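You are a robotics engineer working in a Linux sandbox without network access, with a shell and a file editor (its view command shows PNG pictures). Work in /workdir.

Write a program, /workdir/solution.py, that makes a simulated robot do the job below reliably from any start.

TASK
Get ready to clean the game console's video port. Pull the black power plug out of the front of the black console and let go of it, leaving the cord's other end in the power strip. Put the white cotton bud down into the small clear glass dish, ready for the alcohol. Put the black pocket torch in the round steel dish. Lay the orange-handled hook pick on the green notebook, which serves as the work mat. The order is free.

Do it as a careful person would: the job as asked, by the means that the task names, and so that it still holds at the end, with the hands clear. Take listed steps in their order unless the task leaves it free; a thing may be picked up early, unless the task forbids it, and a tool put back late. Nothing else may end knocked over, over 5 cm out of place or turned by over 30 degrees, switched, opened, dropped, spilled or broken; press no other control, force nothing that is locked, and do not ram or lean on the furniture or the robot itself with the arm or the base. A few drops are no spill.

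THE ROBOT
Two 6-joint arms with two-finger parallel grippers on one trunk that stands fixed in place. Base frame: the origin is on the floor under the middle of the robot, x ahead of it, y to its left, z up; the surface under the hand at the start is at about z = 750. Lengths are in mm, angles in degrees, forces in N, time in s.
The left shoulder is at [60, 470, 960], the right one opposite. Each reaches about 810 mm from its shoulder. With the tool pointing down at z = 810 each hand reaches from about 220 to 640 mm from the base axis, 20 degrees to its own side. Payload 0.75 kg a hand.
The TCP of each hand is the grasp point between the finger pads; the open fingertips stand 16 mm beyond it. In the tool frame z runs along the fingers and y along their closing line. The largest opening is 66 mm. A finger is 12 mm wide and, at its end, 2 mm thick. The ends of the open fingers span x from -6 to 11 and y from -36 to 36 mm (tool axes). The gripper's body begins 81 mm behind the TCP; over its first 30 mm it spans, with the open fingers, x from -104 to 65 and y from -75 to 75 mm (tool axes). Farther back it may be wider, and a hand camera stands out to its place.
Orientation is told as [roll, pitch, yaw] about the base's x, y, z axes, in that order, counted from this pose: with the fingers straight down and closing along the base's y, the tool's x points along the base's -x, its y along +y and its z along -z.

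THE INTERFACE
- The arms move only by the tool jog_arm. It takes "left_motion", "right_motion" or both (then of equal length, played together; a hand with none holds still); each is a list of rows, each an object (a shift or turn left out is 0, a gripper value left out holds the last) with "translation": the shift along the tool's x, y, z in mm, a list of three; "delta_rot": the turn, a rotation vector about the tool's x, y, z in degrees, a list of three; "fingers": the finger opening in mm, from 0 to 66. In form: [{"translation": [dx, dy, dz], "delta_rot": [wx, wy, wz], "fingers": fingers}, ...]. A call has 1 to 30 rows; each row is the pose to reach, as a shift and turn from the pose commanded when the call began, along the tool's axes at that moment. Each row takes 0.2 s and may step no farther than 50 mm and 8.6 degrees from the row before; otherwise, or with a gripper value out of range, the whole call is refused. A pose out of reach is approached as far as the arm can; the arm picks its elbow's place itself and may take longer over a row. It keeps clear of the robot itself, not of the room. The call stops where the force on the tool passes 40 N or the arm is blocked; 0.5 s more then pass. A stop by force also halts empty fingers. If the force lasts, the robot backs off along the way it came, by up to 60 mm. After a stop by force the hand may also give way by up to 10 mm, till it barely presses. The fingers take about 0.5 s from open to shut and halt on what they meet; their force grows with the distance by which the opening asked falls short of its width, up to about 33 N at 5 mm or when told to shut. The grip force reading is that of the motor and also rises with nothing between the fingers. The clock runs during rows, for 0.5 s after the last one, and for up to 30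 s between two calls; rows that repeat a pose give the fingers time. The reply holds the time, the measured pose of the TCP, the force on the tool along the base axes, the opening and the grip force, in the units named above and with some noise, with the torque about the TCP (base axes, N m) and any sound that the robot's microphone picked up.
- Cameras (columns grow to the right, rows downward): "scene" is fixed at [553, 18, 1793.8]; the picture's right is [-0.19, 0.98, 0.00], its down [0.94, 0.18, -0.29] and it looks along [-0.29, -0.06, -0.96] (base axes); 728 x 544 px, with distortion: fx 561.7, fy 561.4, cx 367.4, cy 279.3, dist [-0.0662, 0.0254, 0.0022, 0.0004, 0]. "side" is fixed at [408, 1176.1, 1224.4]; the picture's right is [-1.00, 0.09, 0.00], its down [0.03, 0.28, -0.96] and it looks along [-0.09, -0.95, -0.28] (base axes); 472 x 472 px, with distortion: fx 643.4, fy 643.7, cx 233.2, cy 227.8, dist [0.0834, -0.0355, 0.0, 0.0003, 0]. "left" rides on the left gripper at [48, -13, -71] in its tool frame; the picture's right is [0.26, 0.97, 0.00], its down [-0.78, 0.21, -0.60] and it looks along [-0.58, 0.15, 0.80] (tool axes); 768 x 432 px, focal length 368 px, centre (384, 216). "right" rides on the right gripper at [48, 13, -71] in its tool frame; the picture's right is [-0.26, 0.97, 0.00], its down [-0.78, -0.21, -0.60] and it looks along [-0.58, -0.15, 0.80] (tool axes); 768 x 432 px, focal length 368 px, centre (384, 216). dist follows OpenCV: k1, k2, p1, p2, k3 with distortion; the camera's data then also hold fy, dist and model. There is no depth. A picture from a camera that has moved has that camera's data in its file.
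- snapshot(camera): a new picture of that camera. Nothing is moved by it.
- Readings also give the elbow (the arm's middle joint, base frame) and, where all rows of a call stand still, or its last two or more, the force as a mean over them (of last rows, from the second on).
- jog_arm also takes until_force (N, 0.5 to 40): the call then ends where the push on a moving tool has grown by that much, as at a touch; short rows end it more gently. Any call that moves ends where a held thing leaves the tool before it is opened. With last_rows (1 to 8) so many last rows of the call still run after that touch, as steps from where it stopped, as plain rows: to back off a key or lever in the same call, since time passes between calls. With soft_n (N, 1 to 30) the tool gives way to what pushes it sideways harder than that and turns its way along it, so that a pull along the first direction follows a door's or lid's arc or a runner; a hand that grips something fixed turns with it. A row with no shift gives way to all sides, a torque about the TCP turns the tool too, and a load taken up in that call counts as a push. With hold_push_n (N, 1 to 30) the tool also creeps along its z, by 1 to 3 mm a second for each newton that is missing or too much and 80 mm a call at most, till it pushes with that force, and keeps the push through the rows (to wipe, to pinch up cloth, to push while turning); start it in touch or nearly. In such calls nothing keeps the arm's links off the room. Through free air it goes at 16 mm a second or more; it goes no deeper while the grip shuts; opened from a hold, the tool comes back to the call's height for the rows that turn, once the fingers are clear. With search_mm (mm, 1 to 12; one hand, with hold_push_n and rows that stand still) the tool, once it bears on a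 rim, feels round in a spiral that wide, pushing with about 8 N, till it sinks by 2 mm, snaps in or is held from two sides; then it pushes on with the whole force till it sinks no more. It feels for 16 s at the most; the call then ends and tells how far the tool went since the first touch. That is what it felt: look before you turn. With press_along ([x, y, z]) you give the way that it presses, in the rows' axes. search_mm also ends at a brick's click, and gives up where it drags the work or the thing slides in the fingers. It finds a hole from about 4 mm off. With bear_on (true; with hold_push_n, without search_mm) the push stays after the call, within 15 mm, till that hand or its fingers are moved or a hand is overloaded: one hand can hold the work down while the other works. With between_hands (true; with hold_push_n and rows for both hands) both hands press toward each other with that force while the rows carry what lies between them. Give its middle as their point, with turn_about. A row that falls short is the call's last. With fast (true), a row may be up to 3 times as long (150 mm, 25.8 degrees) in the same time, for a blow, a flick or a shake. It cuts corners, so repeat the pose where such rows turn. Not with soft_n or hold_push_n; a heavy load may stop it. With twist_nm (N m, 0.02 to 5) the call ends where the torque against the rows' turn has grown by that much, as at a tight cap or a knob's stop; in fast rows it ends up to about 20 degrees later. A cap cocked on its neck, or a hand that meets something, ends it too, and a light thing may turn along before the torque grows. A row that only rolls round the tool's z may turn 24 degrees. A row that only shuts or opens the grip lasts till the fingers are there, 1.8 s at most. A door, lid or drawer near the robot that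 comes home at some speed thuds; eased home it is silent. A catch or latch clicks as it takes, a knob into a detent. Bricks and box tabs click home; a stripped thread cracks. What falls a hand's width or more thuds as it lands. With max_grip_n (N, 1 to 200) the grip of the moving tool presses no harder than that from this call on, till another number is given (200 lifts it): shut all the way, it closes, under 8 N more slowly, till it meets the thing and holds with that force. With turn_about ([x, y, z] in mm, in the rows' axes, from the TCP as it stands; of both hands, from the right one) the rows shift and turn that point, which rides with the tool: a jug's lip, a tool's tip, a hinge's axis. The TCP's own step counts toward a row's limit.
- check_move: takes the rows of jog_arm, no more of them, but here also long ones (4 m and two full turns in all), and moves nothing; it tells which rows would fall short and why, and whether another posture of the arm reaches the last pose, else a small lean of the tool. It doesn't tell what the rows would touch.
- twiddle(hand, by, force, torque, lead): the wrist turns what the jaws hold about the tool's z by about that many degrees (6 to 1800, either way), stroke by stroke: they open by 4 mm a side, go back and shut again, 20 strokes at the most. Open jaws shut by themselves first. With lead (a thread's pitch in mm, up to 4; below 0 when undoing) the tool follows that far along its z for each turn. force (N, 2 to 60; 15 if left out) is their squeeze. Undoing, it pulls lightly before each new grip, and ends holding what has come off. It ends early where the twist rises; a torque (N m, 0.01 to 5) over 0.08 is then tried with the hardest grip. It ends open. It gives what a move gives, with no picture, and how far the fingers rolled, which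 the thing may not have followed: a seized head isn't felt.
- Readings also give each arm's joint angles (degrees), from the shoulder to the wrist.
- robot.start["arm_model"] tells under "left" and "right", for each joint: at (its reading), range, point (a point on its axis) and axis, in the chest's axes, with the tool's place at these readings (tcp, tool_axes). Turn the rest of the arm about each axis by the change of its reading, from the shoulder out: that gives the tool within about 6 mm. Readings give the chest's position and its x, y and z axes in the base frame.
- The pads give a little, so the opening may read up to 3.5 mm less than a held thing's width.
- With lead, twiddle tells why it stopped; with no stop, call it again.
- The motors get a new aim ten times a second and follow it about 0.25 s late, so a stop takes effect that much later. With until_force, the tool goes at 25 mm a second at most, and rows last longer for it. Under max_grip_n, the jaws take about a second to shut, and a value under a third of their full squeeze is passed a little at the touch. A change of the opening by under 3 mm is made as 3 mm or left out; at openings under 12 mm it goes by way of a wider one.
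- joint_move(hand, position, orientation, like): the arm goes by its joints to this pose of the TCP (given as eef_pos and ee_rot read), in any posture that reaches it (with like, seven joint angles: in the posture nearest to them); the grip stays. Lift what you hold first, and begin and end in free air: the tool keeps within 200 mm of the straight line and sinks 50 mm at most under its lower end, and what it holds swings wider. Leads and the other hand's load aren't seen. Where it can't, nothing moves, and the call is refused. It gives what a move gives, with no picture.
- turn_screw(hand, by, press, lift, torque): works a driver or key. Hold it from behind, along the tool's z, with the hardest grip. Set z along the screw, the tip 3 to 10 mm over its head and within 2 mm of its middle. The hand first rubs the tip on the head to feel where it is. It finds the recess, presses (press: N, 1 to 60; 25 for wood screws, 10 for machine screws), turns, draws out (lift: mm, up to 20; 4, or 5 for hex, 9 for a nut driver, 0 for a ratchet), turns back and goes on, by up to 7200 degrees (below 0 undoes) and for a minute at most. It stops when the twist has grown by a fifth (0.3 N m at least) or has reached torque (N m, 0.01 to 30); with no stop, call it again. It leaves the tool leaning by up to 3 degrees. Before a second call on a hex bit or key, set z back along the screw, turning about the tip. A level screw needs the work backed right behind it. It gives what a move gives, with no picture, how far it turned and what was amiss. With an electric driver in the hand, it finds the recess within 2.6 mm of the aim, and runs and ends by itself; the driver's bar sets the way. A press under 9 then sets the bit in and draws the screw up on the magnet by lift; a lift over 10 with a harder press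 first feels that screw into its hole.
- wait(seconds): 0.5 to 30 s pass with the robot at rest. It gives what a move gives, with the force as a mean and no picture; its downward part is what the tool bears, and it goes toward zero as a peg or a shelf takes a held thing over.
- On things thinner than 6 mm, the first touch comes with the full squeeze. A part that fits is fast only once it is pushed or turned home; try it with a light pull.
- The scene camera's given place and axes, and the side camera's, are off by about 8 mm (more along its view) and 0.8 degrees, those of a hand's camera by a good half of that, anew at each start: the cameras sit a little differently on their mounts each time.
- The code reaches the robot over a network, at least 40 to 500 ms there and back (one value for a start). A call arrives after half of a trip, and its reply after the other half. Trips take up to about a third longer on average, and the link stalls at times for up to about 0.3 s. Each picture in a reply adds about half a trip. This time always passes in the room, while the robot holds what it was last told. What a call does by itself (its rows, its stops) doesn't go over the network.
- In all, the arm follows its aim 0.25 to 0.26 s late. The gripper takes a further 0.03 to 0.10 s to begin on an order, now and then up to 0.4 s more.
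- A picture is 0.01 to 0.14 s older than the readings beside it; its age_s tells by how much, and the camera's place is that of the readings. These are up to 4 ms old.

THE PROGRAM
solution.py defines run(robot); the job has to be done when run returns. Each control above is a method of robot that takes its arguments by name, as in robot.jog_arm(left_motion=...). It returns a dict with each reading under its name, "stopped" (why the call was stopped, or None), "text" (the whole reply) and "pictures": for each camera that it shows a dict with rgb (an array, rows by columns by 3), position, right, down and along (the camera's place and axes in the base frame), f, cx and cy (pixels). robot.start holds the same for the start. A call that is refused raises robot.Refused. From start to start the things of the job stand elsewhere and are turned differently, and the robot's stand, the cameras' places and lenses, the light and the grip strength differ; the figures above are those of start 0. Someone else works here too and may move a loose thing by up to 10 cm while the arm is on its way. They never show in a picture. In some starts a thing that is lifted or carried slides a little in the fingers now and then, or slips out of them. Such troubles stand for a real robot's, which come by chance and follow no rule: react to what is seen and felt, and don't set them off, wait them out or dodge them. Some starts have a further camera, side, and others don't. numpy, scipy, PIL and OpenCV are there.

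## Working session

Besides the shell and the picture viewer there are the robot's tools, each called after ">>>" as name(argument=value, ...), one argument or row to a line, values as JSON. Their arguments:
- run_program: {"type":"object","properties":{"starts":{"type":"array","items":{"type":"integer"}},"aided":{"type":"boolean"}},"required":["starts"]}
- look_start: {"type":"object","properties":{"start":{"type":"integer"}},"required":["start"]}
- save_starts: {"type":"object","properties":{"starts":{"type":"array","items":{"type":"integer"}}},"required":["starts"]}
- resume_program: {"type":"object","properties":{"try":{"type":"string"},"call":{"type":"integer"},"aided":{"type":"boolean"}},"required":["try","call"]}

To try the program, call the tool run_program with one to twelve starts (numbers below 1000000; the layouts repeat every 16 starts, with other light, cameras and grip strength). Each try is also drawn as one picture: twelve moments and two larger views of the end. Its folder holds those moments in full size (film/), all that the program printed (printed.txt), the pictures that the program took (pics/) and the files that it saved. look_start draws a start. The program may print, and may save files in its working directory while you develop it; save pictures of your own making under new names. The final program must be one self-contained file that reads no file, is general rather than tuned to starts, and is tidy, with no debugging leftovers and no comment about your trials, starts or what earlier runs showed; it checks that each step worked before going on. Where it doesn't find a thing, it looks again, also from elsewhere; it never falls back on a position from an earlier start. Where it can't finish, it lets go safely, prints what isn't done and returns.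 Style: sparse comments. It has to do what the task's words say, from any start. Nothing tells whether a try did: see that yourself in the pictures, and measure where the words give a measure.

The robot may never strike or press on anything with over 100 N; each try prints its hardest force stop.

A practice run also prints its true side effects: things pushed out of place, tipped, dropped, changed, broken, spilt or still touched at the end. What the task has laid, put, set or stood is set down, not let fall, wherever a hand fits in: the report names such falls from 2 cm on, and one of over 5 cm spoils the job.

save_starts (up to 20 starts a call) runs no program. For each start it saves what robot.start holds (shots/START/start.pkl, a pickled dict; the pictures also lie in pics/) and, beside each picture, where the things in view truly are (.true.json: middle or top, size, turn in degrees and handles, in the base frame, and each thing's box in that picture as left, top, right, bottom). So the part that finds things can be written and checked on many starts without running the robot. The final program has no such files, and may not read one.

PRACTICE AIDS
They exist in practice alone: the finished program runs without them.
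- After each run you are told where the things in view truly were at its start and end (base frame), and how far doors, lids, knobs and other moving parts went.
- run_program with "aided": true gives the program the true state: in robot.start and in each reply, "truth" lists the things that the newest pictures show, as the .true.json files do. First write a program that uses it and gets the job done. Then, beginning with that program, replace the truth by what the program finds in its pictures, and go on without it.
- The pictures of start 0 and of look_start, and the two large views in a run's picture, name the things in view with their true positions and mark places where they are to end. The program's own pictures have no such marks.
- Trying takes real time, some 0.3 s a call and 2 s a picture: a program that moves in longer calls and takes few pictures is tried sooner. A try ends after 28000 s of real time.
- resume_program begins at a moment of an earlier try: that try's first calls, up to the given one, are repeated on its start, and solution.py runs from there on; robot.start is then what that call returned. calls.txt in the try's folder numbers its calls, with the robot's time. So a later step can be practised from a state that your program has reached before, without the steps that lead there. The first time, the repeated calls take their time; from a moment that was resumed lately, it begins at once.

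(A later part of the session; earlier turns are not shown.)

```bash
cd /workdir; cat solution.py | sed -n 1,400p
```

```text
"""Unplug the console and put the torch, the hook pick and the cotton bud in their places.

Each arm first calibrates its joints and its camera from pictures. Things are found in pictures
warped onto level planes, looked at again from close by, and checked after every step.
Lengths are in mm and angles in degrees.
"""
from dataclasses import dataclass, replace
from itertools import product
from typing import NamedTuple

import cv2
import numpy as np
from scipy.optimize import least_squares
from scipy.spatial.transform import Rotation

TABLE = 750.0
UP = np.array([0.0, 0.0, 1.0])
FINGERS_DOWN = np.diag([-1.0, 1.0, -1.0])
WRIST_TO_TOOL = np.array([[0.0, 0.0, 1.0], [0.0, 1.0, 0.0], [-1.0, 0.0, 0.0]])
OPEN = 66.0
TIP = 16.0
TIP_CORNER = 6.0

# Joints: waist, shoulder, elbow, forearm roll, wrist pitch, wrist roll.
JOINT_LOW = np.array([-110.0, -150.0, 24.0, -110.0, 12.0, -168.0])
JOINT_HIGH = np.array([110.0, -10.0, 155.0, 110.0, 120.0, 168.0])
# How far the command has to lead a joint against its friction, backward and forward.
LEADS = np.array([[-0.15, -1.8, -0.6, -0.25, -0.3, -0.2], [0.15, -0.15, 0.2, 0.25, 0.1, 0.2]])
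LEAD_SPREAD = np.array([0.3, 1.4, 0.8, 0.3, 0.3, 0.3])


class Trouble(Exception):
    """A step went wrong and has to be begun anew."""


class Missing(Trouble):
    """A thing was looked for all over the table and not found."""


# ---------------------------------------------------------------- geometry

def norm(v):
    return np.linalg.norm(v, axis=-1)


def unit(v):
    return v / norm(v)[..., None]


def euler(order, angles):
    return Rotation.from_euler(order, angles, degrees=True).as_matrix()


def turn(vector):
    return Rotation.from_rotvec(vector, degrees=True).as_matrix()


def turn_vector(matrix):
    return Rotation.from_matrix(matrix).as_rotvec(degrees=True)


def heading(yaw):
    return np.array([np.cos(np.radians(yaw)), np.sin(np.radians(yaw)), 0.0])


def yaw_of(v):
    return float(np.degrees(np.arctan2(v[1], v[0])))


def wrap(angle, period=360.0):
    return (angle + period / 2) % period - period / 2


def attitude(yaw, tilt=0.0):
    """Tool axes with the fingers leaning toward `yaw` by `tilt` and closing level, across it."""
    return euler("ZY", [yaw, -tilt]) @ FINGERS_DOWN


def hull_points(xs, ys, zs):
    return np.array([[x, y, z] for x in xs for y in ys for z in zs], float)


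def finger_section(gap, side, z):
    """Corners of one finger's cross-section at tool height z."""
    back = TIP - z
    half, thick = 6.0 + 0.3 * back, 2.5 + 0.33 * back
    return hull_points((-half, half), (side * gap / 2, side * (gap / 2 + thick)), (z,))


# ---------------------------------------------------------------- cameras

class Camera:
    """Takes pictures free of colour cast, which is told from the grey table in the first picture."""

    def __init__(self, robot, name):
        self.robot, self.name = robot, name
        pixels = cv2.blur(np.float32(robot.start["pictures"][name]["rgb"]), (5, 5)).reshape(-1, 3) + 1
        gray = pixels.mean(1)
        table = gray >= np.percentile(gray, 65)
        self.gains = np.median(gray[table, None] / pixels[table], axis=0)

    def balance(self, picture):
        rgb = picture["rgb"] * self.gains
        rgb = np.where(picture["rgb"] > 252, rgb.max(2, keepdims=True), rgb)
        return dict(picture, rgb=np.uint8(np.minimum(rgb + 0.5, 255)))

    def snapshot(self):
        return self.balance(self.robot.snapshot(camera=self.name)["pictures"][self.name])


class View:
    """A picture with its camera's place. `hidden` marks what the fingers cover."""

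    def __init__(self, picture, position=None, axes=None):
        self.rgb = np.ascontiguousarray(picture["rgb"])
        given = np.array([picture["right"], picture["down"], picture["along"]], float).T
        self.axes = Rotation.from_matrix(given).as_matrix() if axes is None else axes
        self.position = np.array(picture["position"], float) if position is None else position
        self.focal = np.array([picture["f"], picture.get("fy", picture["f"])], float)
        self.centre = np.array([picture["cx"], picture["cy"]], float) - 0.5
        dist = picture.get("dist")
        self.dist = np.zeros(5) if dist is None else np.array(dist, float)
        self.hidden = np.zeros(self.rgb.shape[:2], np.uint8)

    def project(self, points):
        local = (points - self.position) @ self.axes
        x, y = np.moveaxis(local[..., :2] / np.maximum(local[..., 2:], 1e-3), -1, 0)
        k1, k2, p1, p2, k3 = self.dist
        r = np.minimum(x * x + y * y, 2.0)
        gain = 1 + r * (k1 + r * (k2 + r * k3))
        u = x * gain + 2 * p1 * x * y + p2 * (r + 2 * x * x)
        v = y * gain + 2 * p2 * x * y + p1 * (r + 2 * y * y)
        return np.stack([u, v], -1) * self.focal + self.centre

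    def rays(self, pixels):
        flat = (np.asarray(pixels, float) - self.centre) / self.focal
        return unit(np.concatenate([flat, np.ones_like(flat[..., :1])], -1) @ self.axes.T)


class Chart:
    """A view warped onto the level plane at height z; rows run along x and columns along y."""

    def __init__(self, view, z, low, high, step):
        self.low, self.z, self.step = np.array(low[:2], float), z, step
        xs, ys = (np.arange(a, b, step) for a, b in zip(self.low, high[:2]))
        points = np.stack([*np.meshgrid(xs, ys, indexing="ij"), np.full((len(xs), len(ys)), z)], -1)
        pixels = np.clip(view.project(points), -50, 5000).astype(np.float32)
        rays = points - view.position
        distance = norm(rays)
        steep = -rays[..., 2] / distance
        self.rgb = np.float32(cv2.remap(view.rgb, pixels, None, cv2.INTER_LINEAR, borderMode=cv2.BORDER_REPLICATE))
        self.gray = self.rgb.mean(2)
        self.valid = (cv2.remap(1 - view.hidden, pixels, None, cv2.INTER_NEAREST) > 0) & (steep > 0.25)
        self.valid[:3] = self.valid[-3:] = self.valid[:, :3] = self.valid[:, -3:] = False

    def point(self, row, col):
        row, col = np.asarray(row, float), np.asarray(col, float)
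        return np.stack([self.low[0] + row * self.step, self.low[1] + col * self.step, np.full(row.shape, self.z)], -1)


# ---------------------------------------------------------------- calibration

def fingertip_pixels(views, guesses):
    """The near corners of the open fingertips: the fingers are what stays dark in all views."""
    bright = np.sort([cv2.GaussianBlur(v.rgb.max(2), (0, 0), 0.8) for v in views], axis=0)[-2].astype(float)
    middle = np.mean(guesses, axis=0)
    found = []
    for guess in guesses:
        left, top = np.maximum(guess - 50, 0).astype(int)
        patch = bright[top:top + 100, left:left + 100]
        dark = patch < (np.percentile(patch, 2) + np.percentile(patch, 70)) / 2
        _, labels, stats, _ = cv2.connectedComponentsWithStats(dark.astype(np.uint8))
        rows, cols = np.nonzero(labels == 1 + np.argmax(stats[1:, cv2.CC_STAT_AREA]))
        inward = np.sign(middle[0] - guess[0]) * (1.0 if guess[1] < middle[1] else 0.6)
        best = np.argsort(inward * cols - rows)[-3:]
        found.append([left + cols[best].mean(), top + rows[best].mean()])
    return np.array(found), bright


def feature_tracks(views):
    """Rows of (view, track, column, row) for spots that several views show."""
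    sift = cv2.SIFT_create(contrastThreshold=0.012)
    places, spots, marks = [], [], []
    for view in views:
        chart = Chart(view, TABLE + 20, (180, view.position[1] - 450), (880, view.position[1] + 450), 0.9)
        gray = np.uint8(np.clip(150 * (chart.gray / np.median(chart.gray[chart.valid])) ** 0.7, 0, 255))
        keys = sift.detect(gray, cv2.erode(np.uint8(chart.valid), np.ones((7, 7), np.uint8)))
        distinct = {k.pt: k for k in keys}.values()
        keys = [cv2.KeyPoint(*k.pt, k.size, 0, k.response, k.octave) for k in distinct if k.size < 16]
        keys, mark = sift.compute(gray, keys)
        places.append(chart.point(*(np.array([k.pt for k in keys]).reshape(-1, 2) - 0.25).T[::-1]))
        spots.append(view.project(places[-1]))
        marks.append(mark)
    parent = {}

    def root(node):
        while parent.setdefault(node, node) != node:
            node = parent[node]
        return node

    for i, view in enumerate(views):
        for j in range(i):
            if min(len(spots[i]), len(spots[j])) < 10:
                continue
            near = np.uint8(norm(places[i][:, None] - places[j]) < 70)
            best = cv2.BFMatcher().knnMatch(marks[i], marks[j], k=2, mask=near)
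            pairs = np.array([(m[0].queryIdx, m[0].trainIdx) for m in best
                              if len(m) == 2 and m[0].distance < min(0.7 * m[1].distance, 250)], int).reshape(-1, 2)
            if len(pairs) < 12:
                continue
            flat = [(spots[k][pairs[:, n]] - view.centre) / view.focal for n, k in enumerate((i, j))]
            _, fits = cv2.findEssentialMat(*flat, np.eye(3), cv2.RANSAC, 0.999, 0.8 / view.focal[0])
            if fits is not None and fits.sum() >= 10:
                for a, b in pairs[fits.ravel() > 0]:
                    parent[root((i, a))] = root((j, b))
    groups = {}
    for node in list(parent):
        groups.setdefault(root(node), []).append(node)
    tracks = [g for g in groups.values() if len({i for i, _ in g}) == len(g)]
    return np.array([(i, t, *spots[i][k]) for t, g in enumerate(tracks) for i, k in g]).reshape(-1, 4)


def triangulate(origins, rays, track):
    """For each ray, the point nearest to all rays of its track."""
    across = np.eye(3) - rays[:, :, None] * rays[:, None, :]
    lhs = np.tile(1e-9 * np.eye(3), (track.max() + 1, 1, 1))
    rhs = np.zeros((track.max() + 1, 3, 1))
    np.add.at(lhs, track, across)
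    np.add.at(rhs, track, across @ origins[:, :, None])
    return np.linalg.solve(lhs, rhs)[track, :, 0]


# ---------------------------------------------------------------- arms

class Arm:
    """One arm. Poses are true ones: the joint offsets found by calibration are allowed for."""

    SPREAD = np.array([2.0, 0.05, 0.05, 4.0, 2.0, 2.5, 5.0, 5.0, 5.0, 0.5, 0.5, 0.5])

    def __init__(self, robot, side, readings):
        self.robot, self.side, self.readings = robot, side, readings
        self.sign = 1.0 if side == "left" else -1.0
        model = robot.start["arm_model"][side]
        points = np.array(model["point"] + [model["tcp"]], float)[[1, 3, 5, 7]]
        self.shoulder = points[0] + robot.start["chest position"]
        self.links = norm(np.diff(points, axis=0))
        self.camera = Camera(robot, side)
        position, axes = self.command = self.read_pose()
        first = View(robot.start["pictures"][side])
        self.given_mount = axes.T @ (first.position - position), axes.T @ first.axes
        self.errors = np.zeros(12)
        self.opening = OPEN
        self.in_step = False
        self.load = None
        self.leads = LEADS.copy()

    def forward(self, joints):
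        upper = euler("ZY", joints[..., :2])
        fore = euler("ZY", np.stack([joints[..., 0], joints[..., 1] + joints[..., 2]], -1))
        hand = fore @ euler("XYX", joints[..., 3:])
        reach = self.links[0] * upper[..., 0] + self.links[1] * fore[..., 0] + self.links[2] * hand[..., 0]
        return self.shoulder + reach, hand @ WRIST_TO_TOOL

    def inverse(self, position, axes):
        """Joints with the elbow up; a pose out of reach gives a nearly straight elbow."""
        upper, fore, hand = self.links
        wrist = position - hand * axes[..., 2] - self.shoulder
        elbow = np.arccos(np.clip((norm(wrist) ** 2 - upper ** 2 - fore ** 2) / (2 * upper * fore), -1, 0.99))
        waist = np.arctan2(wrist[..., 1], wrist[..., 0])
        lift = -np.arctan2(wrist[..., 2], norm(wrist[..., :2]))
        lift = lift - np.arctan2(fore * np.sin(elbow), upper + fore * np.cos(elbow))
        forearm = euler("ZY", np.degrees(np.stack([waist, lift + elbow], -1)))
        m = np.swapaxes(forearm, -1, -2) @ axes @ WRIST_TO_TOOL.T
        bend = np.arccos(np.clip(m[..., 0, 0], -1, 1))
        rolls = np.arctan2(m[..., 1, 0], -m[..., 2, 0]), np.arctan2(m[..., 0, 1], m[..., 0, 2])
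        return np.degrees(np.stack([waist, lift, elbow, rolls[0], bend, rolls[1]], -1))

    def slack(self, position, axes):
        """Degrees left to the nearest joint limit; below zero the pose is out of reach."""
        joints = self.inverse(position, axes) - self.errors[:6]
        return np.minimum(joints - JOINT_LOW, JOINT_HIGH - joints).min(-1)

    def read_pose(self):
        rot = euler("xyz", self.readings[self.side + "_ee_rot"]) @ FINGERS_DOWN
        return np.array(self.readings[self.side + "_eef_pos"], float), rot

    @property
    def joints(self):
        return self.inverse(*self.read_pose()) + self.errors[:6]

    @property
    def pose(self):
        return self.forward(self.joints)

    @property
    def gap(self):
        return float(self.readings[self.side + "_finger_gap"])

    @property
    def width(self):
        """The gap that the fingers have, or will have after the next move."""
        return self.gap if self.load else self.opening

    def mount(self, errors):
        return self.given_mount[0] + errors[6:9], turn(errors[9:]) @ self.given_mount[1]

    def jog(self, positions, axes, rest):
        """Command these poses in turn. Returns why the arm was stopped, if it was."""
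        poses = list(zip(positions, axes))
        poses += poses[-1:] * rest
        while poses:
            part, poses = poses[:20], poses[20:]
            origin, frame = self.command
            rows = [{"translation": (frame.T @ (p - origin)).tolist(), "delta_rot": turn_vector(frame.T @ r).tolist(),
                     "fingers": self.opening} for p, r in part]
            try:
                reply = self.robot.jog_arm(**{self.side + "_motion": rows})
            except self.robot.Refused as refusal:
                raise Trouble(f"the {self.side} arm refused a move: {refusal}") from None
            self.readings.update(reply)
            if reply["stopped"]:
                self.command, self.in_step = self.read_pose(), False
                return reply["stopped"]
            self.command = part[-1]
        return None

    def follow(self, path, speed, rest):
        """Run along a dense joint path, with the command leading each joint against its friction."""
        motors = path - self.errors[:6]
        lead = self.inverse(*self.command) - motors[0]
        low, high = np.minimum(self.leads[0], lead), np.maximum(self.leads[1], lead)
        commands = [motors[0] + lead]
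        for before, after in zip(motors, motors[1:]):
            lead = np.clip(lead + 5 * (after - before), low, high)
            commands.append(after + lead)
        positions, axes = self.forward(np.array(commands))
        turns = norm(turn_vector(np.swapaxes(axes[:-1], 1, 2) @ axes[1:]))
        effort = np.cumsum(np.r_[0, np.maximum(norm(np.diff(positions, axis=0)) / speed, turns / 6.5) + 1e-9])
        count = int(np.ceil(1.25 * effort[-1]))
        share = np.arange(1, count + 1) / count
        share = 0.5 * share + 0.5 * share ** 2 * (3 - 2 * share)
        rows = np.stack([np.interp(share * effort[-1], effort, c) for c in np.array(commands).T], -1)
        stopped = self.jog(*self.forward(rows), rest)
        if stopped:
            raise Trouble(f"the {self.side} arm was stopped: {stopped}")
        reached = self.inverse(*self.read_pose())
        for way, sign in enumerate((-1, 1)):
            went = (sign * (reached - motors[0]) > 0.3) & (sign * (motors[-1] - motors[-8]) > 0)
            self.leads[way, went] += 0.75 * (commands[-1] - reached - self.leads[way])[went]
        self.leads = np.clip(self.leads, LEADS - LEAD_SPREAD, LEADS + LEAD_SPREAD)

    def line(self, position, axes=None, speed=25.0, rest=1):
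        start, frame = self.pose
        share = np.linspace(0, 1, 40)[:, None]
        spin = np.zeros(3) if axes is None else turn_vector(frame.T @ axes)
        path = self.inverse(start + share * (position - start), frame @ turn(share * spin))
        self.follow(path, speed, rest)

    def swing(self, joints, speed=38.0, rest=1):
        self.follow(np.linspace(self.joints, joints, 60), speed, rest)

    def touch(self, position, axes, above=7.0, below=9.0):
        """Sink toward a pose till the arm stalls on something, and ease off. Returns how far above it that is."""
        for height in above + np.array([33, 24, 15, 7, 0]):
            if self.pose[0][2] > position[2] + height + 3 or height == above:
                self.line(position + height * UP, axes, 7.0, rest=2)
                if self.pose[0][2] > position[2] + 1.08 * height + 5.5:
                    return self.pose[0][2] - position[2]
        heights = [self.pose[0][2] - position[2]]
        while len(heights) < 3 or heights[-3] - heights[-1] > 0.7:
            if heights[-1] < -below:
                raise Trouble(f"the {self.side} hand found nothing under it")
            self.jog([self.command[0] - 2 * UP], [self.command[1]], rest=1)
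            heights.append(self.pose[0][2] - position[2])
        self.relax()
        return min(heights[-1], self.pose[0][2] - position[2])

    def relax(self):
        """Stop pressing, but stay: command each joint to the middle of its friction band."""
        self.jog(*self.forward(self.inverse(*self.read_pose())[None] + self.leads.mean(0)), rest=0)

    def resync(self):
        """Make the commanded pose known again, which a stop leaves uncertain. Needs free air."""
        if self.in_step:
            return
        position, axes = self.read_pose()
        angles = Rotation.from_matrix(axes @ FINGERS_DOWN).as_euler("xyz", degrees=True)
        try:
            reply = self.robot.joint_move(hand=self.side, position=position.tolist(), orientation=angles.tolist(),
                                          like=self.readings[self.side + "_joint angles"])
        except self.robot.Refused:
            return
        self.readings.update(reply)
        self.command, self.in_step = (position, axes), not reply["stopped"]

    def fingers(self, opening, rest=2):
        self.opening = min(float(opening), OPEN)
        self.jog([self.command[0]], [self.command[1]], rest)

    def motor_joints(self, view):
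```

```bash
cd /workdir; cmp solution.py runs/035_start500000/solution.py && echo same; cat runs/035_start500000/printed.txt; head -c 2500 runs/035_start500000/calls.txt; echo; echo ...; for d in runs/035_*; do echo "== $d"; grep -n -i -E 'stop|left|thud|slip' $d/calls.txt | grep -v -E 'left_motion|camera|hand' | head -5; done
```

```text
same
1 1.0 s joint_move
2 2.1 s joint_move
3 6.8 s jog_arm
4 10.2 s jog_arm
5 10.6 s snapshot
6 14.1 s jog_arm
7 14.4 s snapshot
8 17.5 s jog_arm
9 17.8 s snapshot
10 20.8 s jog_arm
11 21.2 s snapshot
12 25.6 s jog_arm
13 26.0 s snapshot
14 29.3 s jog_arm
15 29.6 s snapshot
16 33.0 s jog_arm
17 33.4 s snapshot
18 36.8 s jog_arm
19 37.2 s snapshot
20 41.6 s jog_arm
21 42.0 s snapshot
22 48.9 s jog_arm
23 52.1 s jog_arm
24 52.5 s snapshot
25 55.5 s jog_arm
26 55.9 s snapshot
27 58.9 s jog_arm
28 59.2 s snapshot
29 63.6 s jog_arm
30 64.1 s snapshot
31 67.3 s jog_arm
32 67.7 s snapshot
33 71.1 s jog_arm
34 71.4 s snapshot
35 74.9 s jog_arm
36 75.3 s snapshot
37 79.8 s jog_arm
38 80.1 s snapshot
39 86.2 s jog_arm
40 91.9 s jog_arm
41 93.0 s jog_arm
42 93.4 s snapshot
43 98.6 s jog_arm
44 103.4 s jog_arm
45 105.1 s jog_arm
46 105.5 s snapshot
47 110.8 s jog_arm
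48 112.0 s jog_arm
49 115.3 s jog_arm
50 115.6 s snapshot
51 119.9 s jog_arm
52 120.3 s snapshot
53 123.9 s jog_arm
54 124.2 s snapshot
55 128.2 s jog_arm
56 128.6 s snapshot
57 133.4 s jog_arm
58 133.8 s snapshot
59 137.8 s jog_arm
60 138.2 s snapshot
61 140.5 s jog_arm
62 142.2 s jog_arm
63 142.5 s snapshot
64 144.2 s jog_arm
65 148.3 s jog_arm
66 148.8 s snapshot
67 153.1 s jog_arm
68 153.4 s snapshot
69 157.0 s jog_arm
70 157.3 s snapshot
71 160.3 s jog_arm
72 160.6 s snapshot
73 163.2 s jog_arm
74 164.9 s jog_arm
75 165.2 s snapshot
76 167.6 s jog_arm
77 169.2 s jog_arm
78 170.9 s jog_arm
79 172.6 s jog_arm
80 174.2 s jog_arm
81 175.5 s jog_arm
82 176.7 s jog_arm
83 178.0 s jog_arm
84 179.2 s jog_arm
85 180.5 s jog_arm
86 181.8 s jog_arm
87 182.8 s jog_arm
88 185.1 s jog_arm
89 187.7 s jog_arm
90 188.8 s jog_arm
91 191.8 s jog_arm
92 192.2 s snapshot
93 194.4 s jog_arm
94 196.3 s jog_arm
95 197.9 s jog_arm
96 199.6 s jog_arm
97 201.2 s jog_arm
98 202.4 s jog_arm
99 203.8 s jog_arm
100 205.1 s jog_arm
101 206.3 s jog_arm
102 207.6 s jog_arm
103 208.8 s jog_arm
104 210.0 s jog_arm
105 211.1 s jog_arm
106 212.6 s jog_arm
107 214.0 s jog_arm
108 215.5 s jog_arm
109 217.7 s jog_arm
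110 221.4 s jog_arm
111 221.7 s snapshot
112 224.8 s jog_arm
113 225.2 s snapshot
114 229.4 s jog_arm
115 229.7 s snapshot
116 233.2 s jog_arm
117 235.1 s jog_arm
118 236.9 s jog_arm
119 238.8 s jog_arm
120 240.5 s jog_arm
121 242.8 s jog_arm
122 244.5 s jog_arm
123 246.2 s jog_arm
124 248.4 s jog_arm
125 249.5 s joint_move
126 251.4 s jog_arm
127 253.0 s jog_arm
128 254.3 s jog_arm
129 255.5 s jog_arm
130 256.8 s jog_arm
131 258.0 
...
== runs/035_start500000
== runs/035_start500001
== runs/035_start500002
== runs/035_start500003
== runs/035_start500004
== runs/035_start500005
== runs/035_start500006
== runs/035_start500007
== runs/035_start500008
== runs/035_start500009
```

```bash
cd /workdir; sed -n 1000,1516p solution.py
```

```text
        plans, home = [], self.spots[HANDLING[name].home].position
        for arm, other in (arms, arms[::-1]):
            grips = self.grips(arm, name)
            goals = [(self.home_poses(name), 0, grips)]
            if grips and norm(home - other.shoulder) < norm(home - arm.shoulder):
                goals.append((self.midway_poses(other, name), 18, grips[:2]))
            for poses, extra, ways in goals:
                for way in ways:
                    start = arm.inverse(way.position, way.axes)
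                    cost = way.cost + extra + self.set_down(arm, poses, way.load, start)[0]
                    cost += 0 if like is None else 0.03 * norm(turn_vector(like.T @ way.axes))
                    plans.append(way._replace(cost=cost, midway=extra > 0))
        return min((plan for plan in plans if np.isfinite(plan.cost)), key=lambda plan: plan.cost, default=None)

    def viewpoint(self, arm, outline, distance, like, avoid=()):
        """The tool pose, if any, from which the hand's camera sees an outline best. It is near the attitude `like`."""
        own = arm.own_view()
        rows, cols = own.hidden.shape
        middle = outline.mean(0)
        aims = own.rays(np.array(list(product((0.17, 0.33, 0.5, 0.67, 0.83), (0.18, 0.3, 0.42, 0.56)))) * [cols, rows])
        yaws = yaw_of(-like[:, 0]) + np.arange(0, 360, 30)
        attitudes = np.array([attitude(yaw, tilt) for yaw in yaws for tilt in (0, -15, 15, 30)] + [like])
        index, aim, scale = np.array(list(product(range(len(attitudes)), range(len(aims)), (10, 13)))).T
        axes = attitudes[index]
        rays = np.einsum("nij,nj->ni", axes, aims[aim])
        positions = middle - rays * distance * scale[:, None] / 10 - axes @ own.position
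        pixels = np.rint(own.project((outline - positions[:, None]) @ axes)).astype(int)
        inside = ((pixels > 8) & (pixels < [cols - 8, rows - 8])).all(-1)
        seen = inside & (own.hidden[pixels[..., 1].clip(0, rows - 1), pixels[..., 0].clip(0, cols - 1)] == 0)
        slant = np.degrees(np.arccos(-rays[:, 2]))
        cost = 120 * (1 - seen.mean(1)) + 0.06 * norm(turn_vector(like.T @ axes)) + 0.012 * slant ** 2 + (scale - 10)
        for position in avoid:
            cost += 0.3 * np.maximum(100 - norm(positions + axes @ own.position - position), 0)
        slack = arm.slack(positions, axes)
        cost += np.maximum(16 - slack, 0)
        ahead = (positions[:, 0] > PLATFORM_FRONT) & (norm((positions - arm.shoulder)[:, :2]) > 220)
        fit = np.flatnonzero(ahead & (slack > 4))
        fit = fit[np.argsort(cost[fit])[:400]]
        points = placed(arm.points(), positions[fit], axes[fit])
        fit = fit[(self.clearance(points) > 20) & (points[..., 2].min(-1) > TABLE + 62)]
        return (cost[fit[0]], positions[fit[0]], axes[fit[0]]) if len(fit) else None


# ---------------------------------------------------------------- the job

# Poses as (x, y toward the arm's own side, z, yaw inward, tilt).
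PARKED = (330, 540, 1020, 0, 0)
CALIBRATION = ((300, 330, 1000, 0, 0), (390, 190, 1000, 0, 0), (260, 130, 980, -28, 0), (340, 370, 950, 35, 0),
               (440, 200, 990, 15, -15), (340, 150, 900, -10, 14), (300, 60, 930, -45, 0), (400, 300, 900, 20, 0))
VIEW_DISTANCE = {"torch": 220, "pick": 220, "bud": 190, "notebook": 380, "steel dish": 290, "glass": 190,
                 "console": 290}
SURE = {"torch": 0.6, "pick": 0.6, "bud": 0.62, "notebook": 0.6, "steel dish": 0.55, "glass": 0.6, "console": 0.6}
STRETCHED_ELBOW = 42.0
GLASS_AND_BUD = Shape(80, 80, 40, 45)
PLUG_GAPS, PLUG_OPENING = (15.0, 26.0), 42.0
PULL, BEAR_DOWN = 40.0, 18.0


class Job:
    def __init__(self, robot):
        self.robot = robot
        readings = dict(robot.start)
        self.arms = tuple(Arm(robot, side, readings) for side in ("left", "right"))
        self.table = Table()
        self.camera = Camera(robot, "scene")
        self.scene = View(self.camera.balance(robot.start["pictures"]["scene"]))
        self.seen_by = {}
        self.tugged = self.plug_free = False

    def other(self, arm):
        return self.arms[arm is self.arms[0]]

    def nearest(self, position):
        return min(self.arms, key=lambda arm: norm(position - arm.shoulder))

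    # ------------------------------------------------------------ moving

    def posture(self, arm, pose):
        x, y, z, yaw, tilt = pose
        return np.array([x, arm.sign * y, z], float), attitude(-arm.sign * yaw, tilt)

    def travel(self, arm, position, axes, rest=1):
        """Go to a pose. Near full stretch the joints' friction can stop the arm in free air; it then goes on."""
        for _ in range(5):
            try:
                return self.fly(arm, position, axes, rest)
            except Trouble:
                if arm.joints[2] > STRETCHED_ELBOW or arm.pose[0][2] < TABLE + 45 or arm.load and not self.holds(arm):
                    raise
                arm.resync()
        raise Trouble(f"the {arm.side} arm does not get away")

    def fly(self, arm, position, axes, rest):
        """Rise as far as needed, swing over and come down to a pose."""
        points = arm.points()
        ends = (arm.pose, (position, axes))
        for height in (58, 70, 85, 110, 150, 190, 230):
            raised = [(p + max(0, TABLE + height - placed(points, p, r)[:, 2].min()) * UP, r) for p, r in ends]
            joints = [arm.inverse(*pose) for pose in raised]
            swept = placed(points, *arm.forward(np.linspace(*joints, 30)))
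            room = self.table.clearance(swept, [arm.load.name] if arm.load else [])
            if swept[..., 2].min() > TABLE + 54 and room.min() > min(16, room[0] - 2, room[-1] - 2):
                break
        if norm(raised[0][0] - ends[0][0]) > 6:
            arm.line(*raised[0], rest=0)
        sinks = norm(raised[1][0] - position) > 6
        arm.swing(joints[1], rest=0 if sinks else rest)
        if sinks:
            arm.line(position, axes, rest=rest)

    def park(self, arm):
        position, axes = self.posture(arm, PARKED)
        if norm(arm.pose[0] - position) > 40:
            self.travel(arm, position, axes)

    def go(self, arm, position, axes, rest=1):
        self.park(self.other(arm))
        self.travel(arm, position, axes, rest)

    def calibrate(self, arm):
        pictures = []
        for shift in ((0, 0, 0, 0, 0), (25, -35, 15, -12, 0)):
            for pose in CALIBRATION:
                arm.swing(arm.inverse(*self.posture(arm, np.add(pose, shift))), rest=4)
                pictures.append(arm.camera.snapshot())
            fits = arm.calibrate(pictures)
            if fits:
                break
        self.park(arm)
        return fits

    # ------------------------------------------------------------ looking

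    def overview(self):
        self.stand_back()
        self.scene = View(self.camera.snapshot())
        return True

    def stays(self, name, spot, within=16.0):
        """True if a thing is seen where it was seen before."""
        last = self.table.spots.get(name)
        return last is not None and norm((spot.position - last.position)[:2]) < within

    def sightings(self, view, name, near):
        floor = self.table.floor(near) if name in HANDLING else 0.0
        spots = FINDERS[name](view, near - 175, near + 175, TABLE + floor)
        return [spot for spot in spots if self.table.has_room(name, spot)]

    def detect(self, view, name, near):
        spots = self.sightings(view, name, near)
        return next((spot for spot in spots if spot.score >= SURE[name] - 0.12 * self.stays(name, spot)), None)

    def in_place(self, view, name):
        """True if the part of a thing that shows from just above it is where the thing was seen before."""
        last = self.table.spots[name]
        for spot in self.sightings(view, name, last.position)[:1]:
            if name not in HANDLING:
                return self.stays(name, spot)
            aside = abs((spot.position - last.position) @ heading(last.yaw + 90))
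            askew = abs(wrap(spot.yaw - last.yaw, 180))
            return aside < 5 and askew < 8 and self.stays(name, spot, 16 if spot.whole else 32)
        return False

    def way_clear(self, arm, view, position, axes):
        """False if a dish shows in a new place, where the hand would meet it."""
        points = placed(arm.points(), position, axes)
        for name, least in (("steel dish", 0.3), ("glass", 0.48)):
            for spot in self.sightings(view, name, position)[:1]:
                if spot.score > least and not self.stays(name, spot) and SHAPES[name].distance(spot, points).min() < 6:
                    return False
        return True

    def look(self, arm, name, guess, like=None, avoid=(), shape=None):
        """A picture of where a thing is thought to be, if the arm can take one."""
        shape = shape or (CONSOLE_CORNER if name == "console" else SHAPES[name])
        if not arm.load:
            arm.opening = OPEN
        if like is None:
            like = attitude(0 if name == "console" else yaw_of(guess.position - arm.shoulder))
        viewpoint = self.table.viewpoint(arm, shape.outline(guess), VIEW_DISTANCE[name], like, avoid)
        if viewpoint is None:
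            return None
        self.go(arm, *viewpoint[1:], rest=4)
        return arm.look()

    def guesses(self, name):
        """Places to look for a thing, the likeliest first."""
        low, high = AREAS.get(name, WORK_AREA)
        last = self.table.spots.get(name)
        if last:
            yield from [last] * 3
            self.overview()
        hints = [hint for hint in FINDERS[name](self.scene, low, high, TABLE) if self.table.has_room(name, hint)]
        yield from hints[:1] + hints[:3]
        grid = [np.array([x, y, TABLE]) for x in np.arange(low[0] + 90, high[0] - 90, 130)
                for y in np.arange(low[1] + 120, high[1] - 60, 130)]
        start = last.position if last else np.mean(grid, axis=0)
        yield from (Spot(place) for place in sorted(grid, key=lambda place: norm(place - start)))

    def locate(self, name, arm=None, like=None):
        """Find a thing with a hand's camera, close by and in full view. What has moved is looked at twice."""
        tried = []
        for guess in self.guesses(name):
            for _ in range(4):
                seer = arm or self.nearest(guess.position)
                view = self.look(seer, name, guess, like, tried)
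                if view is None:
                    break
                tried.append(view.position)
                spot = self.detect(view, name, guess.position)
                if spot is None:
                    break
                if name in self.table.spots:
                    settled = self.stays(name, spot) and (spot.whole or arm is not None and arm.load)
                else:
                    settled = spot.whole and norm((spot.position - guess.position)[:2]) < 45
                if settled or spot.whole:
                    self.table.spots[name] = spot
                if settled:
                    self.seen_by[name] = seer
                    return spot
                guess = spot
        raise Missing(f"the {name} was not found")

    def known(self, name):
        return self.table.spots.get(name) or self.locate(name)

    # ------------------------------------------------------------ loose things

    def choose_grip(self, name):
        """Look at a thing and its place with the arm that suits them best, and plan how that arm takes it."""
        home = HANDLING[name].home
        for other in self.table.neighbours(name, 130):
            if other not in self.seen_by and other != "console":
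                self.locate(other)
        plan = self.table.transfer(self.arms, name)
        for _ in range(4):
            arm, like = (plan.arm, plan.axes) if plan else (None, None)
            if plan and not plan.midway and name != "bud" and self.seen_by.get(home) is not arm:
                self.locate(home, arm)
            self.locate(name, arm, like)
            plan = self.table.transfer(self.arms, name, like)
            if plan is None:
                raise Trouble(f"the {name} is out of reach")
            if plan.arm is arm and norm(turn_vector(like.T @ plan.axes)) < 45:
                return plan
        raise Trouble(f"the {name} does not stay put")

    def take(self, name):
        """Pick a thing up, and return the arm that holds it."""
        for _ in range(2):
            _, position, axes, load, arm, _ = self.choose_grip(name)
            arm.opening = load.opening
            self.go(arm, position + 50 * UP, axes, rest=3)
            view = arm.look()
            if self.in_place(view, name) and self.way_clear(arm, view, position, axes):
                break
            self.seen_by.clear()
        height = arm.touch(position, axes)
        if height > 6:
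            raise Trouble(f"the fingers met something above the {name}")
        along = load.axes[:, 0]
        load.position = load.position + along * (along @ axes.T @ (position + height * UP - arm.pose[0]))
        arm.fingers(0, rest=5)
        if not load.fits(arm.gap):
            raise Trouble(f"the fingers did not shut on the {name}")
        arm.load = load
        arm.line(arm.pose[0] + 60 * UP, speed=12)
        self.check_hold(arm)
        return arm

    def holds(self, arm):
        return arm.gap > 0.6 * HANDLING[arm.load.name].gaps[0]

    def check_hold(self, arm):
        if not self.holds(arm):
            raise Trouble(f"the {arm.load.name} is not in the fingers")

    def forget_load(self, arm):
        position, axes = arm.pose
        middle = position + axes @ arm.load.position
        self.table.spots[arm.load.name] = Spot(np.r_[middle[:2], TABLE], yaw_of(axes @ arm.load.axes[:, 0]))
        arm.load = None

    def deliver(self, arm):
        """Put what the arm holds in its place, or else where the other arm can take over."""
        name, table = arm.load.name, self.table
        home = HANDLING[name].home
        for _ in range(2):
            cost, position, axes = table.set_down(arm, table.home_poses(name))
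            if np.isfinite(cost) and (name == "bud" or self.seen_by.get(home) is not arm):
                self.locate(home, arm, attitude(yaw_of(-axes[:, 0])))
                cost, position, axes = table.set_down(arm, table.home_poses(name))
            if not np.isfinite(cost):
                return self.lay_aside(arm, self.other(arm))
            if name == "bud":
                return self.stand_bud(arm, position, axes)
            self.go(arm, position + 50 * UP, axes, rest=3)
            if home == "notebook" or self.in_place(arm.look(), home):
                break
            self.seen_by.clear()
        self.lay(arm, position, axes)

    def lay(self, arm, position, axes):
        self.check_hold(arm)
        if arm.touch(position, axes, above=9) > 8:
            raise Trouble(f"the {arm.load.name} met something above its place")
        self.release(arm, arm.load.opening)

    def lay_aside(self, arm, *takers):
        for taker in (*takers, arm):
            cost, position, axes = self.table.set_down(arm, self.table.midway_poses(taker, arm.load.name))
            if np.isfinite(cost):
                self.go(arm, position + 50 * UP, axes)
                return self.lay(arm, position, axes)
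        raise Trouble(f"no place for the {arm.load.name} is in reach")

    def stand_bud(self, arm, position, axes):
        inward = heading(yaw_of(-axes[:, 0]))
        self.go(arm, position + 55 * UP + 9 * inward, axes)
        self.check_hold(arm)
        for height, speed in ((42, 8), (32, 6), (14, 6), (5, 4), (0, 4)):
            arm.line(position + height * UP + min(9, 0.3 * height) * inward, axes, speed, rest=2)
        self.release(arm, 16)

    def release(self, arm, opening):
        position, axes = arm.pose
        if arm.load:
            self.forget_load(arm)
        for gap in np.linspace(arm.gap + 5, max(opening, arm.gap + 12), 3):
            arm.fingers(gap, rest=1)
        arm.line(position - 30 * axes[:, 2] + 25 * UP, speed=12, rest=0)

    def bud_in_glass(self):
        glass = self.locate("glass")
        arm, views = self.nearest(glass.position), []
        for _ in range(3):
            view = self.look(arm, "glass", glass, None, [v.position for v in views], GLASS_AND_BUD)
            if view is None:
                break
            if any(leaning_bud((view, other), glass.position, TABLE) > 0.6 for other in views):
                return True
            views.append(view)
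        return False

    def is_home(self, name):
        """Look whether a thing lies in its place. What was last seen far from it doesn't."""
        home = HANDLING[name].home
        if norm((self.known(name).position - self.known(home).position)[:2]) > SHAPES[home].length / 2 + 20:
            return False
        if name == "bud":
            return self.bud_in_glass()
        place, shape = self.locate(home), SHAPES[name]
        spot = self.locate(name, self.seen_by[home])
        if name == "torch":
            return norm((spot.position - place.position)[:2]) < 24
        ends = spot.position + np.outer(shape.ahead + np.array([-0.5, 0.5]) * shape.length, heading(spot.yaw))
        return replace(SHAPES[home], height=200).distance(place, ends).max() < 0

    def put_away(self, name):
        """One move toward having a thing in its place. True once it is seen there."""
        arm = next((arm for arm in self.arms if arm.load), None)
        if arm is None and self.is_home(name):
            return True
        self.deliver(arm or self.take(name))
        return False

    # ------------------------------------------------------------ the plug

    def plug_grip(self, console):
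        """The arm and pose to take the plug by its sides. At the edge of its reach the hand stands a little askew."""
        ahead = heading(console.yaw)
        tilts, skews = np.array(list(product(range(25, 51, 5), (0, -4, 4, -8, 8, -12, 12)))).T
        axes = np.array([attitude(console.yaw + skew, tilt) for tilt, skew in zip(tilts, skews)])
        plug = (console.position + PLUG_FROM_LIGHT @ [ahead, heading(console.yaw + 90)])[:2]
        positions = np.r_[plug, TABLE + PLUG_HEIGHT] - 9 * axes[:, :, 2]
        ways = []
        for arm in self.arms:
            cost = sum(self.table.strain(arm, positions - shift, axes, hand_points(PLUG_OPENING), ["console"])
                       for shift in (0, PULL * ahead + BEAR_DOWN * UP))
            cost += 0.1 * np.abs(tilts - 35) + 0.6 * np.abs(skews) + 4 * np.maximum(3 - arm.slack(positions, axes), 0)
            ways += zip(cost, [arm] * len(cost), positions, axes)
        cost, *way = min(ways, key=lambda way: way[0])
        if not np.isfinite(cost):
            raise Trouble("the plug is out of reach")
        return way

    def pull(self, arm, ahead):
        """Draw the held plug back, bearing down on it so that the console stays put. The hand sinks once it is free."""
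        seated, (start, axes), out = arm.pose, arm.read_pose(), 0.0
        for _ in range(6):
            arm.jog([start - (out + step) * ahead - BEAR_DOWN * UP for step in (10, 22, 34)], [axes] * 3, 1)
            if arm.gap < PLUG_GAPS[0]:
                raise Trouble("the plug slipped from the fingers")
            out, sunk = np.array([ahead, UP]) @ (start - arm.read_pose()[0])
            if out > 18 and sunk > 9:
                return
            if out > PULL:
                break
        arm.line(*seated, speed=8)
        raise Trouble("the plug does not come out")

    def lay_plug(self, arm, seat, console):
        """Lay the freed plug down away from its socket, toward the side that its cord runs to."""
        way, ahead = arm.pose[1][:, 2], heading(console.yaw)
        tilt = min(np.degrees(np.arccos(-way[2])), 42)
        back, aside, steeper = np.array(list(product((PULL, 55), (0, 25), (0, 5, 10)))).T
        frames = np.array([attitude(yaw_of(way), tilt - angle) for angle in steeper])
        places = seat - np.c_[back, aside] @ [ahead, heading(console.yaw + 90)]
        places[:, 2] = TABLE - (frames[:, 2] @ fingertips(arm.gap).T).min(1)
        cost = sum(self.table.strain(arm, places - overrun * ahead, frames, hand_points(PLUG_OPENING), ["console"])
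                   for overrun in (0, 10))
        best = np.argmin(cost + 3 * (back == PULL) + 4 * (aside == 0) + 0.25 * steeper)
        place, axes = places[best], frames[best]
        arm.line(place + 24 * UP, axes, speed=12)
        arm.resync()
        if arm.touch(place, axes, above=5) > 12:
            raise Trouble("the plug met something above the table")

    def unplug(self):
        """One move toward having the plug out. True once it has come free and the console's light is seen to be off."""
        console = self.known("console")
        arm = self.plug_grip(console)[0]
        view = self.look(arm, "console", console) if self.tugged else None
        dark = view is not None and console_is_dark(view, console, TABLE)
        if dark and self.plug_free:
            return True
        if not dark:
            console = self.locate("console", arm)
        arm, position, axes = self.plug_grip(console)
        arm.opening = PLUG_OPENING
        self.go(arm, position - 30 * axes[:, 2] + 35 * UP, axes)
        for back, speed in ((30, 12), (14, 8), (5, 5), (0, 4)):
            arm.line(position - back * axes[:, 2], axes, speed, rest=2)
        arm.fingers(0, rest=5)
        if PLUG_GAPS[0] < arm.gap < PLUG_GAPS[1]:
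            self.tugged = True
            self.pull(arm, heading(console.yaw))
            self.plug_free = True
            self.lay_plug(arm, position, console)
        elif dark:
            self.plug_free = True
        else:
            raise Trouble("the fingers did not shut on the plug")
        self.release(arm, PLUG_OPENING)
        return False

    # ------------------------------------------------------------ the whole

    def recover(self):
        """After trouble: find out what the hands hold, let go of anything else, and bring them into free air."""
        self.seen_by.clear()
        for arm in self.arms:
            for _ in range(3):
                try:
                    if arm.load and not self.holds(arm):
                        self.forget_load(arm)
                    low = arm.pose[0][2] < TABLE + 75
                    if low and arm.load:
                        arm.line(np.r_[arm.pose[0][:2], TABLE + 80], speed=12)
                    elif low:
                        self.release(arm, arm.gap)
                    arm.resync()
                    break
                except Trouble:
                    continue

    def persist(self, step, *args, tries=9):
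        """Repeat a step until it is seen to be done. Returns what stood in its way, if anything."""
        reason = "it did not hold"
        while tries > 0:
            tries -= 1
            try:
                if step(*args):
                    return None
            except (Trouble, ValueError, cv2.error, self.robot.Refused) as trouble:
                reason = str(trouble)
                tries -= 4 * isinstance(trouble, Missing)
                self.recover()
        return reason

    def empty_hands(self):
        for arm in self.arms:
            if arm.load:
                self.lay_aside(arm)
        return True

    def stand_back(self):
        for arm in self.arms:
            self.park(arm)
        return True

    def do(self):
        for arm in self.arms:
            arm.resync()
        self.persist(self.overview)
        for arm in self.arms:
            self.persist(self.calibrate, arm, tries=2)
        for name in ("console", "notebook", "steel dish", "torch", "glass", "pick", "bud"):
            self.persist(self.known, name, tries=2)
        steps = {"the torch is not in the steel dish": (self.put_away, "torch"),
                 "the plug is not pulled": (self.unplug,),
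                 "the pick is not on the notebook": (self.put_away, "pick"),
                 "the bud is not in the glass": (self.put_away, "bud")}
        # The second round looks at everything again and mends what has changed.
        reasons = {}
        for lack, step in [*steps.items()] * 2:
            reasons[lack] = self.persist(*step)
            reasons["a hand is not empty"] = self.persist(self.empty_hands, tries=3)
        reasons["the hands are not clear of the work"] = self.persist(self.stand_back, tries=3)
        for lack, reason in reasons.items():
            if reason:
                print(f"Not done: {lack} ({reason}).")


def run(robot):
    Job(robot).do()
```

```bash
cd /workdir; for d in runs/035_*; do echo "$(basename $d) total=$(tail -1 $d/calls.txt | cut -d' ' -f1-3) joint_moves: $(grep joint_move $d/calls.txt | tail -n +3 | cut -d' ' -f1,2 | tr '\n' ';')"; done; ls runs/035_start500007/pics | grep png | tr '\n' ' '; echo; cat dev/mont.py
```

```text
035_start500000 total=257 517.7 s joint_moves: 125 249.5;
035_start500001 total=248 504.2 s joint_moves: 121 256.1;
035_start500002 total=284 496.5 s joint_moves: 
035_start500003 total=284 496.9 s joint_moves: 117 214.4;
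035_start500004 total=282 538.8 s joint_moves: 
035_start500005 total=241 512.1 s joint_moves: 117 254.1;
035_start500006 total=271 528.4 s joint_moves: 
035_start500007 total=325 622.7 s joint_moves: 222 411.1;254 478.3;
035_start500008 total=268 489.8 s joint_moves: 197 347.6;
035_start500009 total=236 465.8 s joint_moves: 
000_left.png 000_right.png 000_scene.png 000_side.png 007_scene.png 009_left.png 012_left.png 014_left.png 017_left.png 019_left.png 022_left.png 024_left.png 027_left.png 031_right.png 034_right.png 036_right.png 039_right.png 041_right.png 044_right.png 046_right.png 049_right.png 054_right.png 058_left.png 062_right.png 064_right.png 067_right.png 069_right.png 072_right.png 076_right.png 079_right.png 084_right.png 086_right.png 089_right.png 093_right.png 095_right.png 098_right.png 101_right.png 106_right.png 123_right.png 145_right.png 148_right.png 150_right.png 152_right.png 176_right.png 179_right.png 181_right.png 183_right.png 186_right.png 228_left.png 230_left.png 236_right.png 239_right.png 262_right.png 264_right.png 267_right.png 269_right.png 274_right.png 277_right.png 296_right.png 298_right.png 301_right.png 304_right.png 306_right.png 308_right.png 311_right.png 328_right.png 342_right.png 344_right.png 347_right.png 350_right.png 352_right.png 354_right.png 357_left.png 359_left.png 362_right.png 365_right.png 368_right.png 
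import sys
from rl import *
want=[int(c) for c in sys.argv[2].split(',')]; sc=float(sys.argv[3]) if len(sys.argv)>3 else 0.66
n=0; ims={}
for kind,kw,d in runlog(sys.argv[1]):
    n+=kind not in('mark','start')
    if kind=='snapshot' and n in want:
        im=cv2.resize(unpack(d['pictures'][kw['camera']])['rgb'],None,fx=sc,fy=sc,interpolation=cv2.INTER_AREA); cv2.putText(im,str(n),(5,18),0,0.6,(255,0,0),2); ims[n]=im
ims=[ims[n] for n in want if n in ims]
save('m',grid(ims,min(len(ims),int(sys.argv[4]) if len(sys.argv)>4 else 3)))
```

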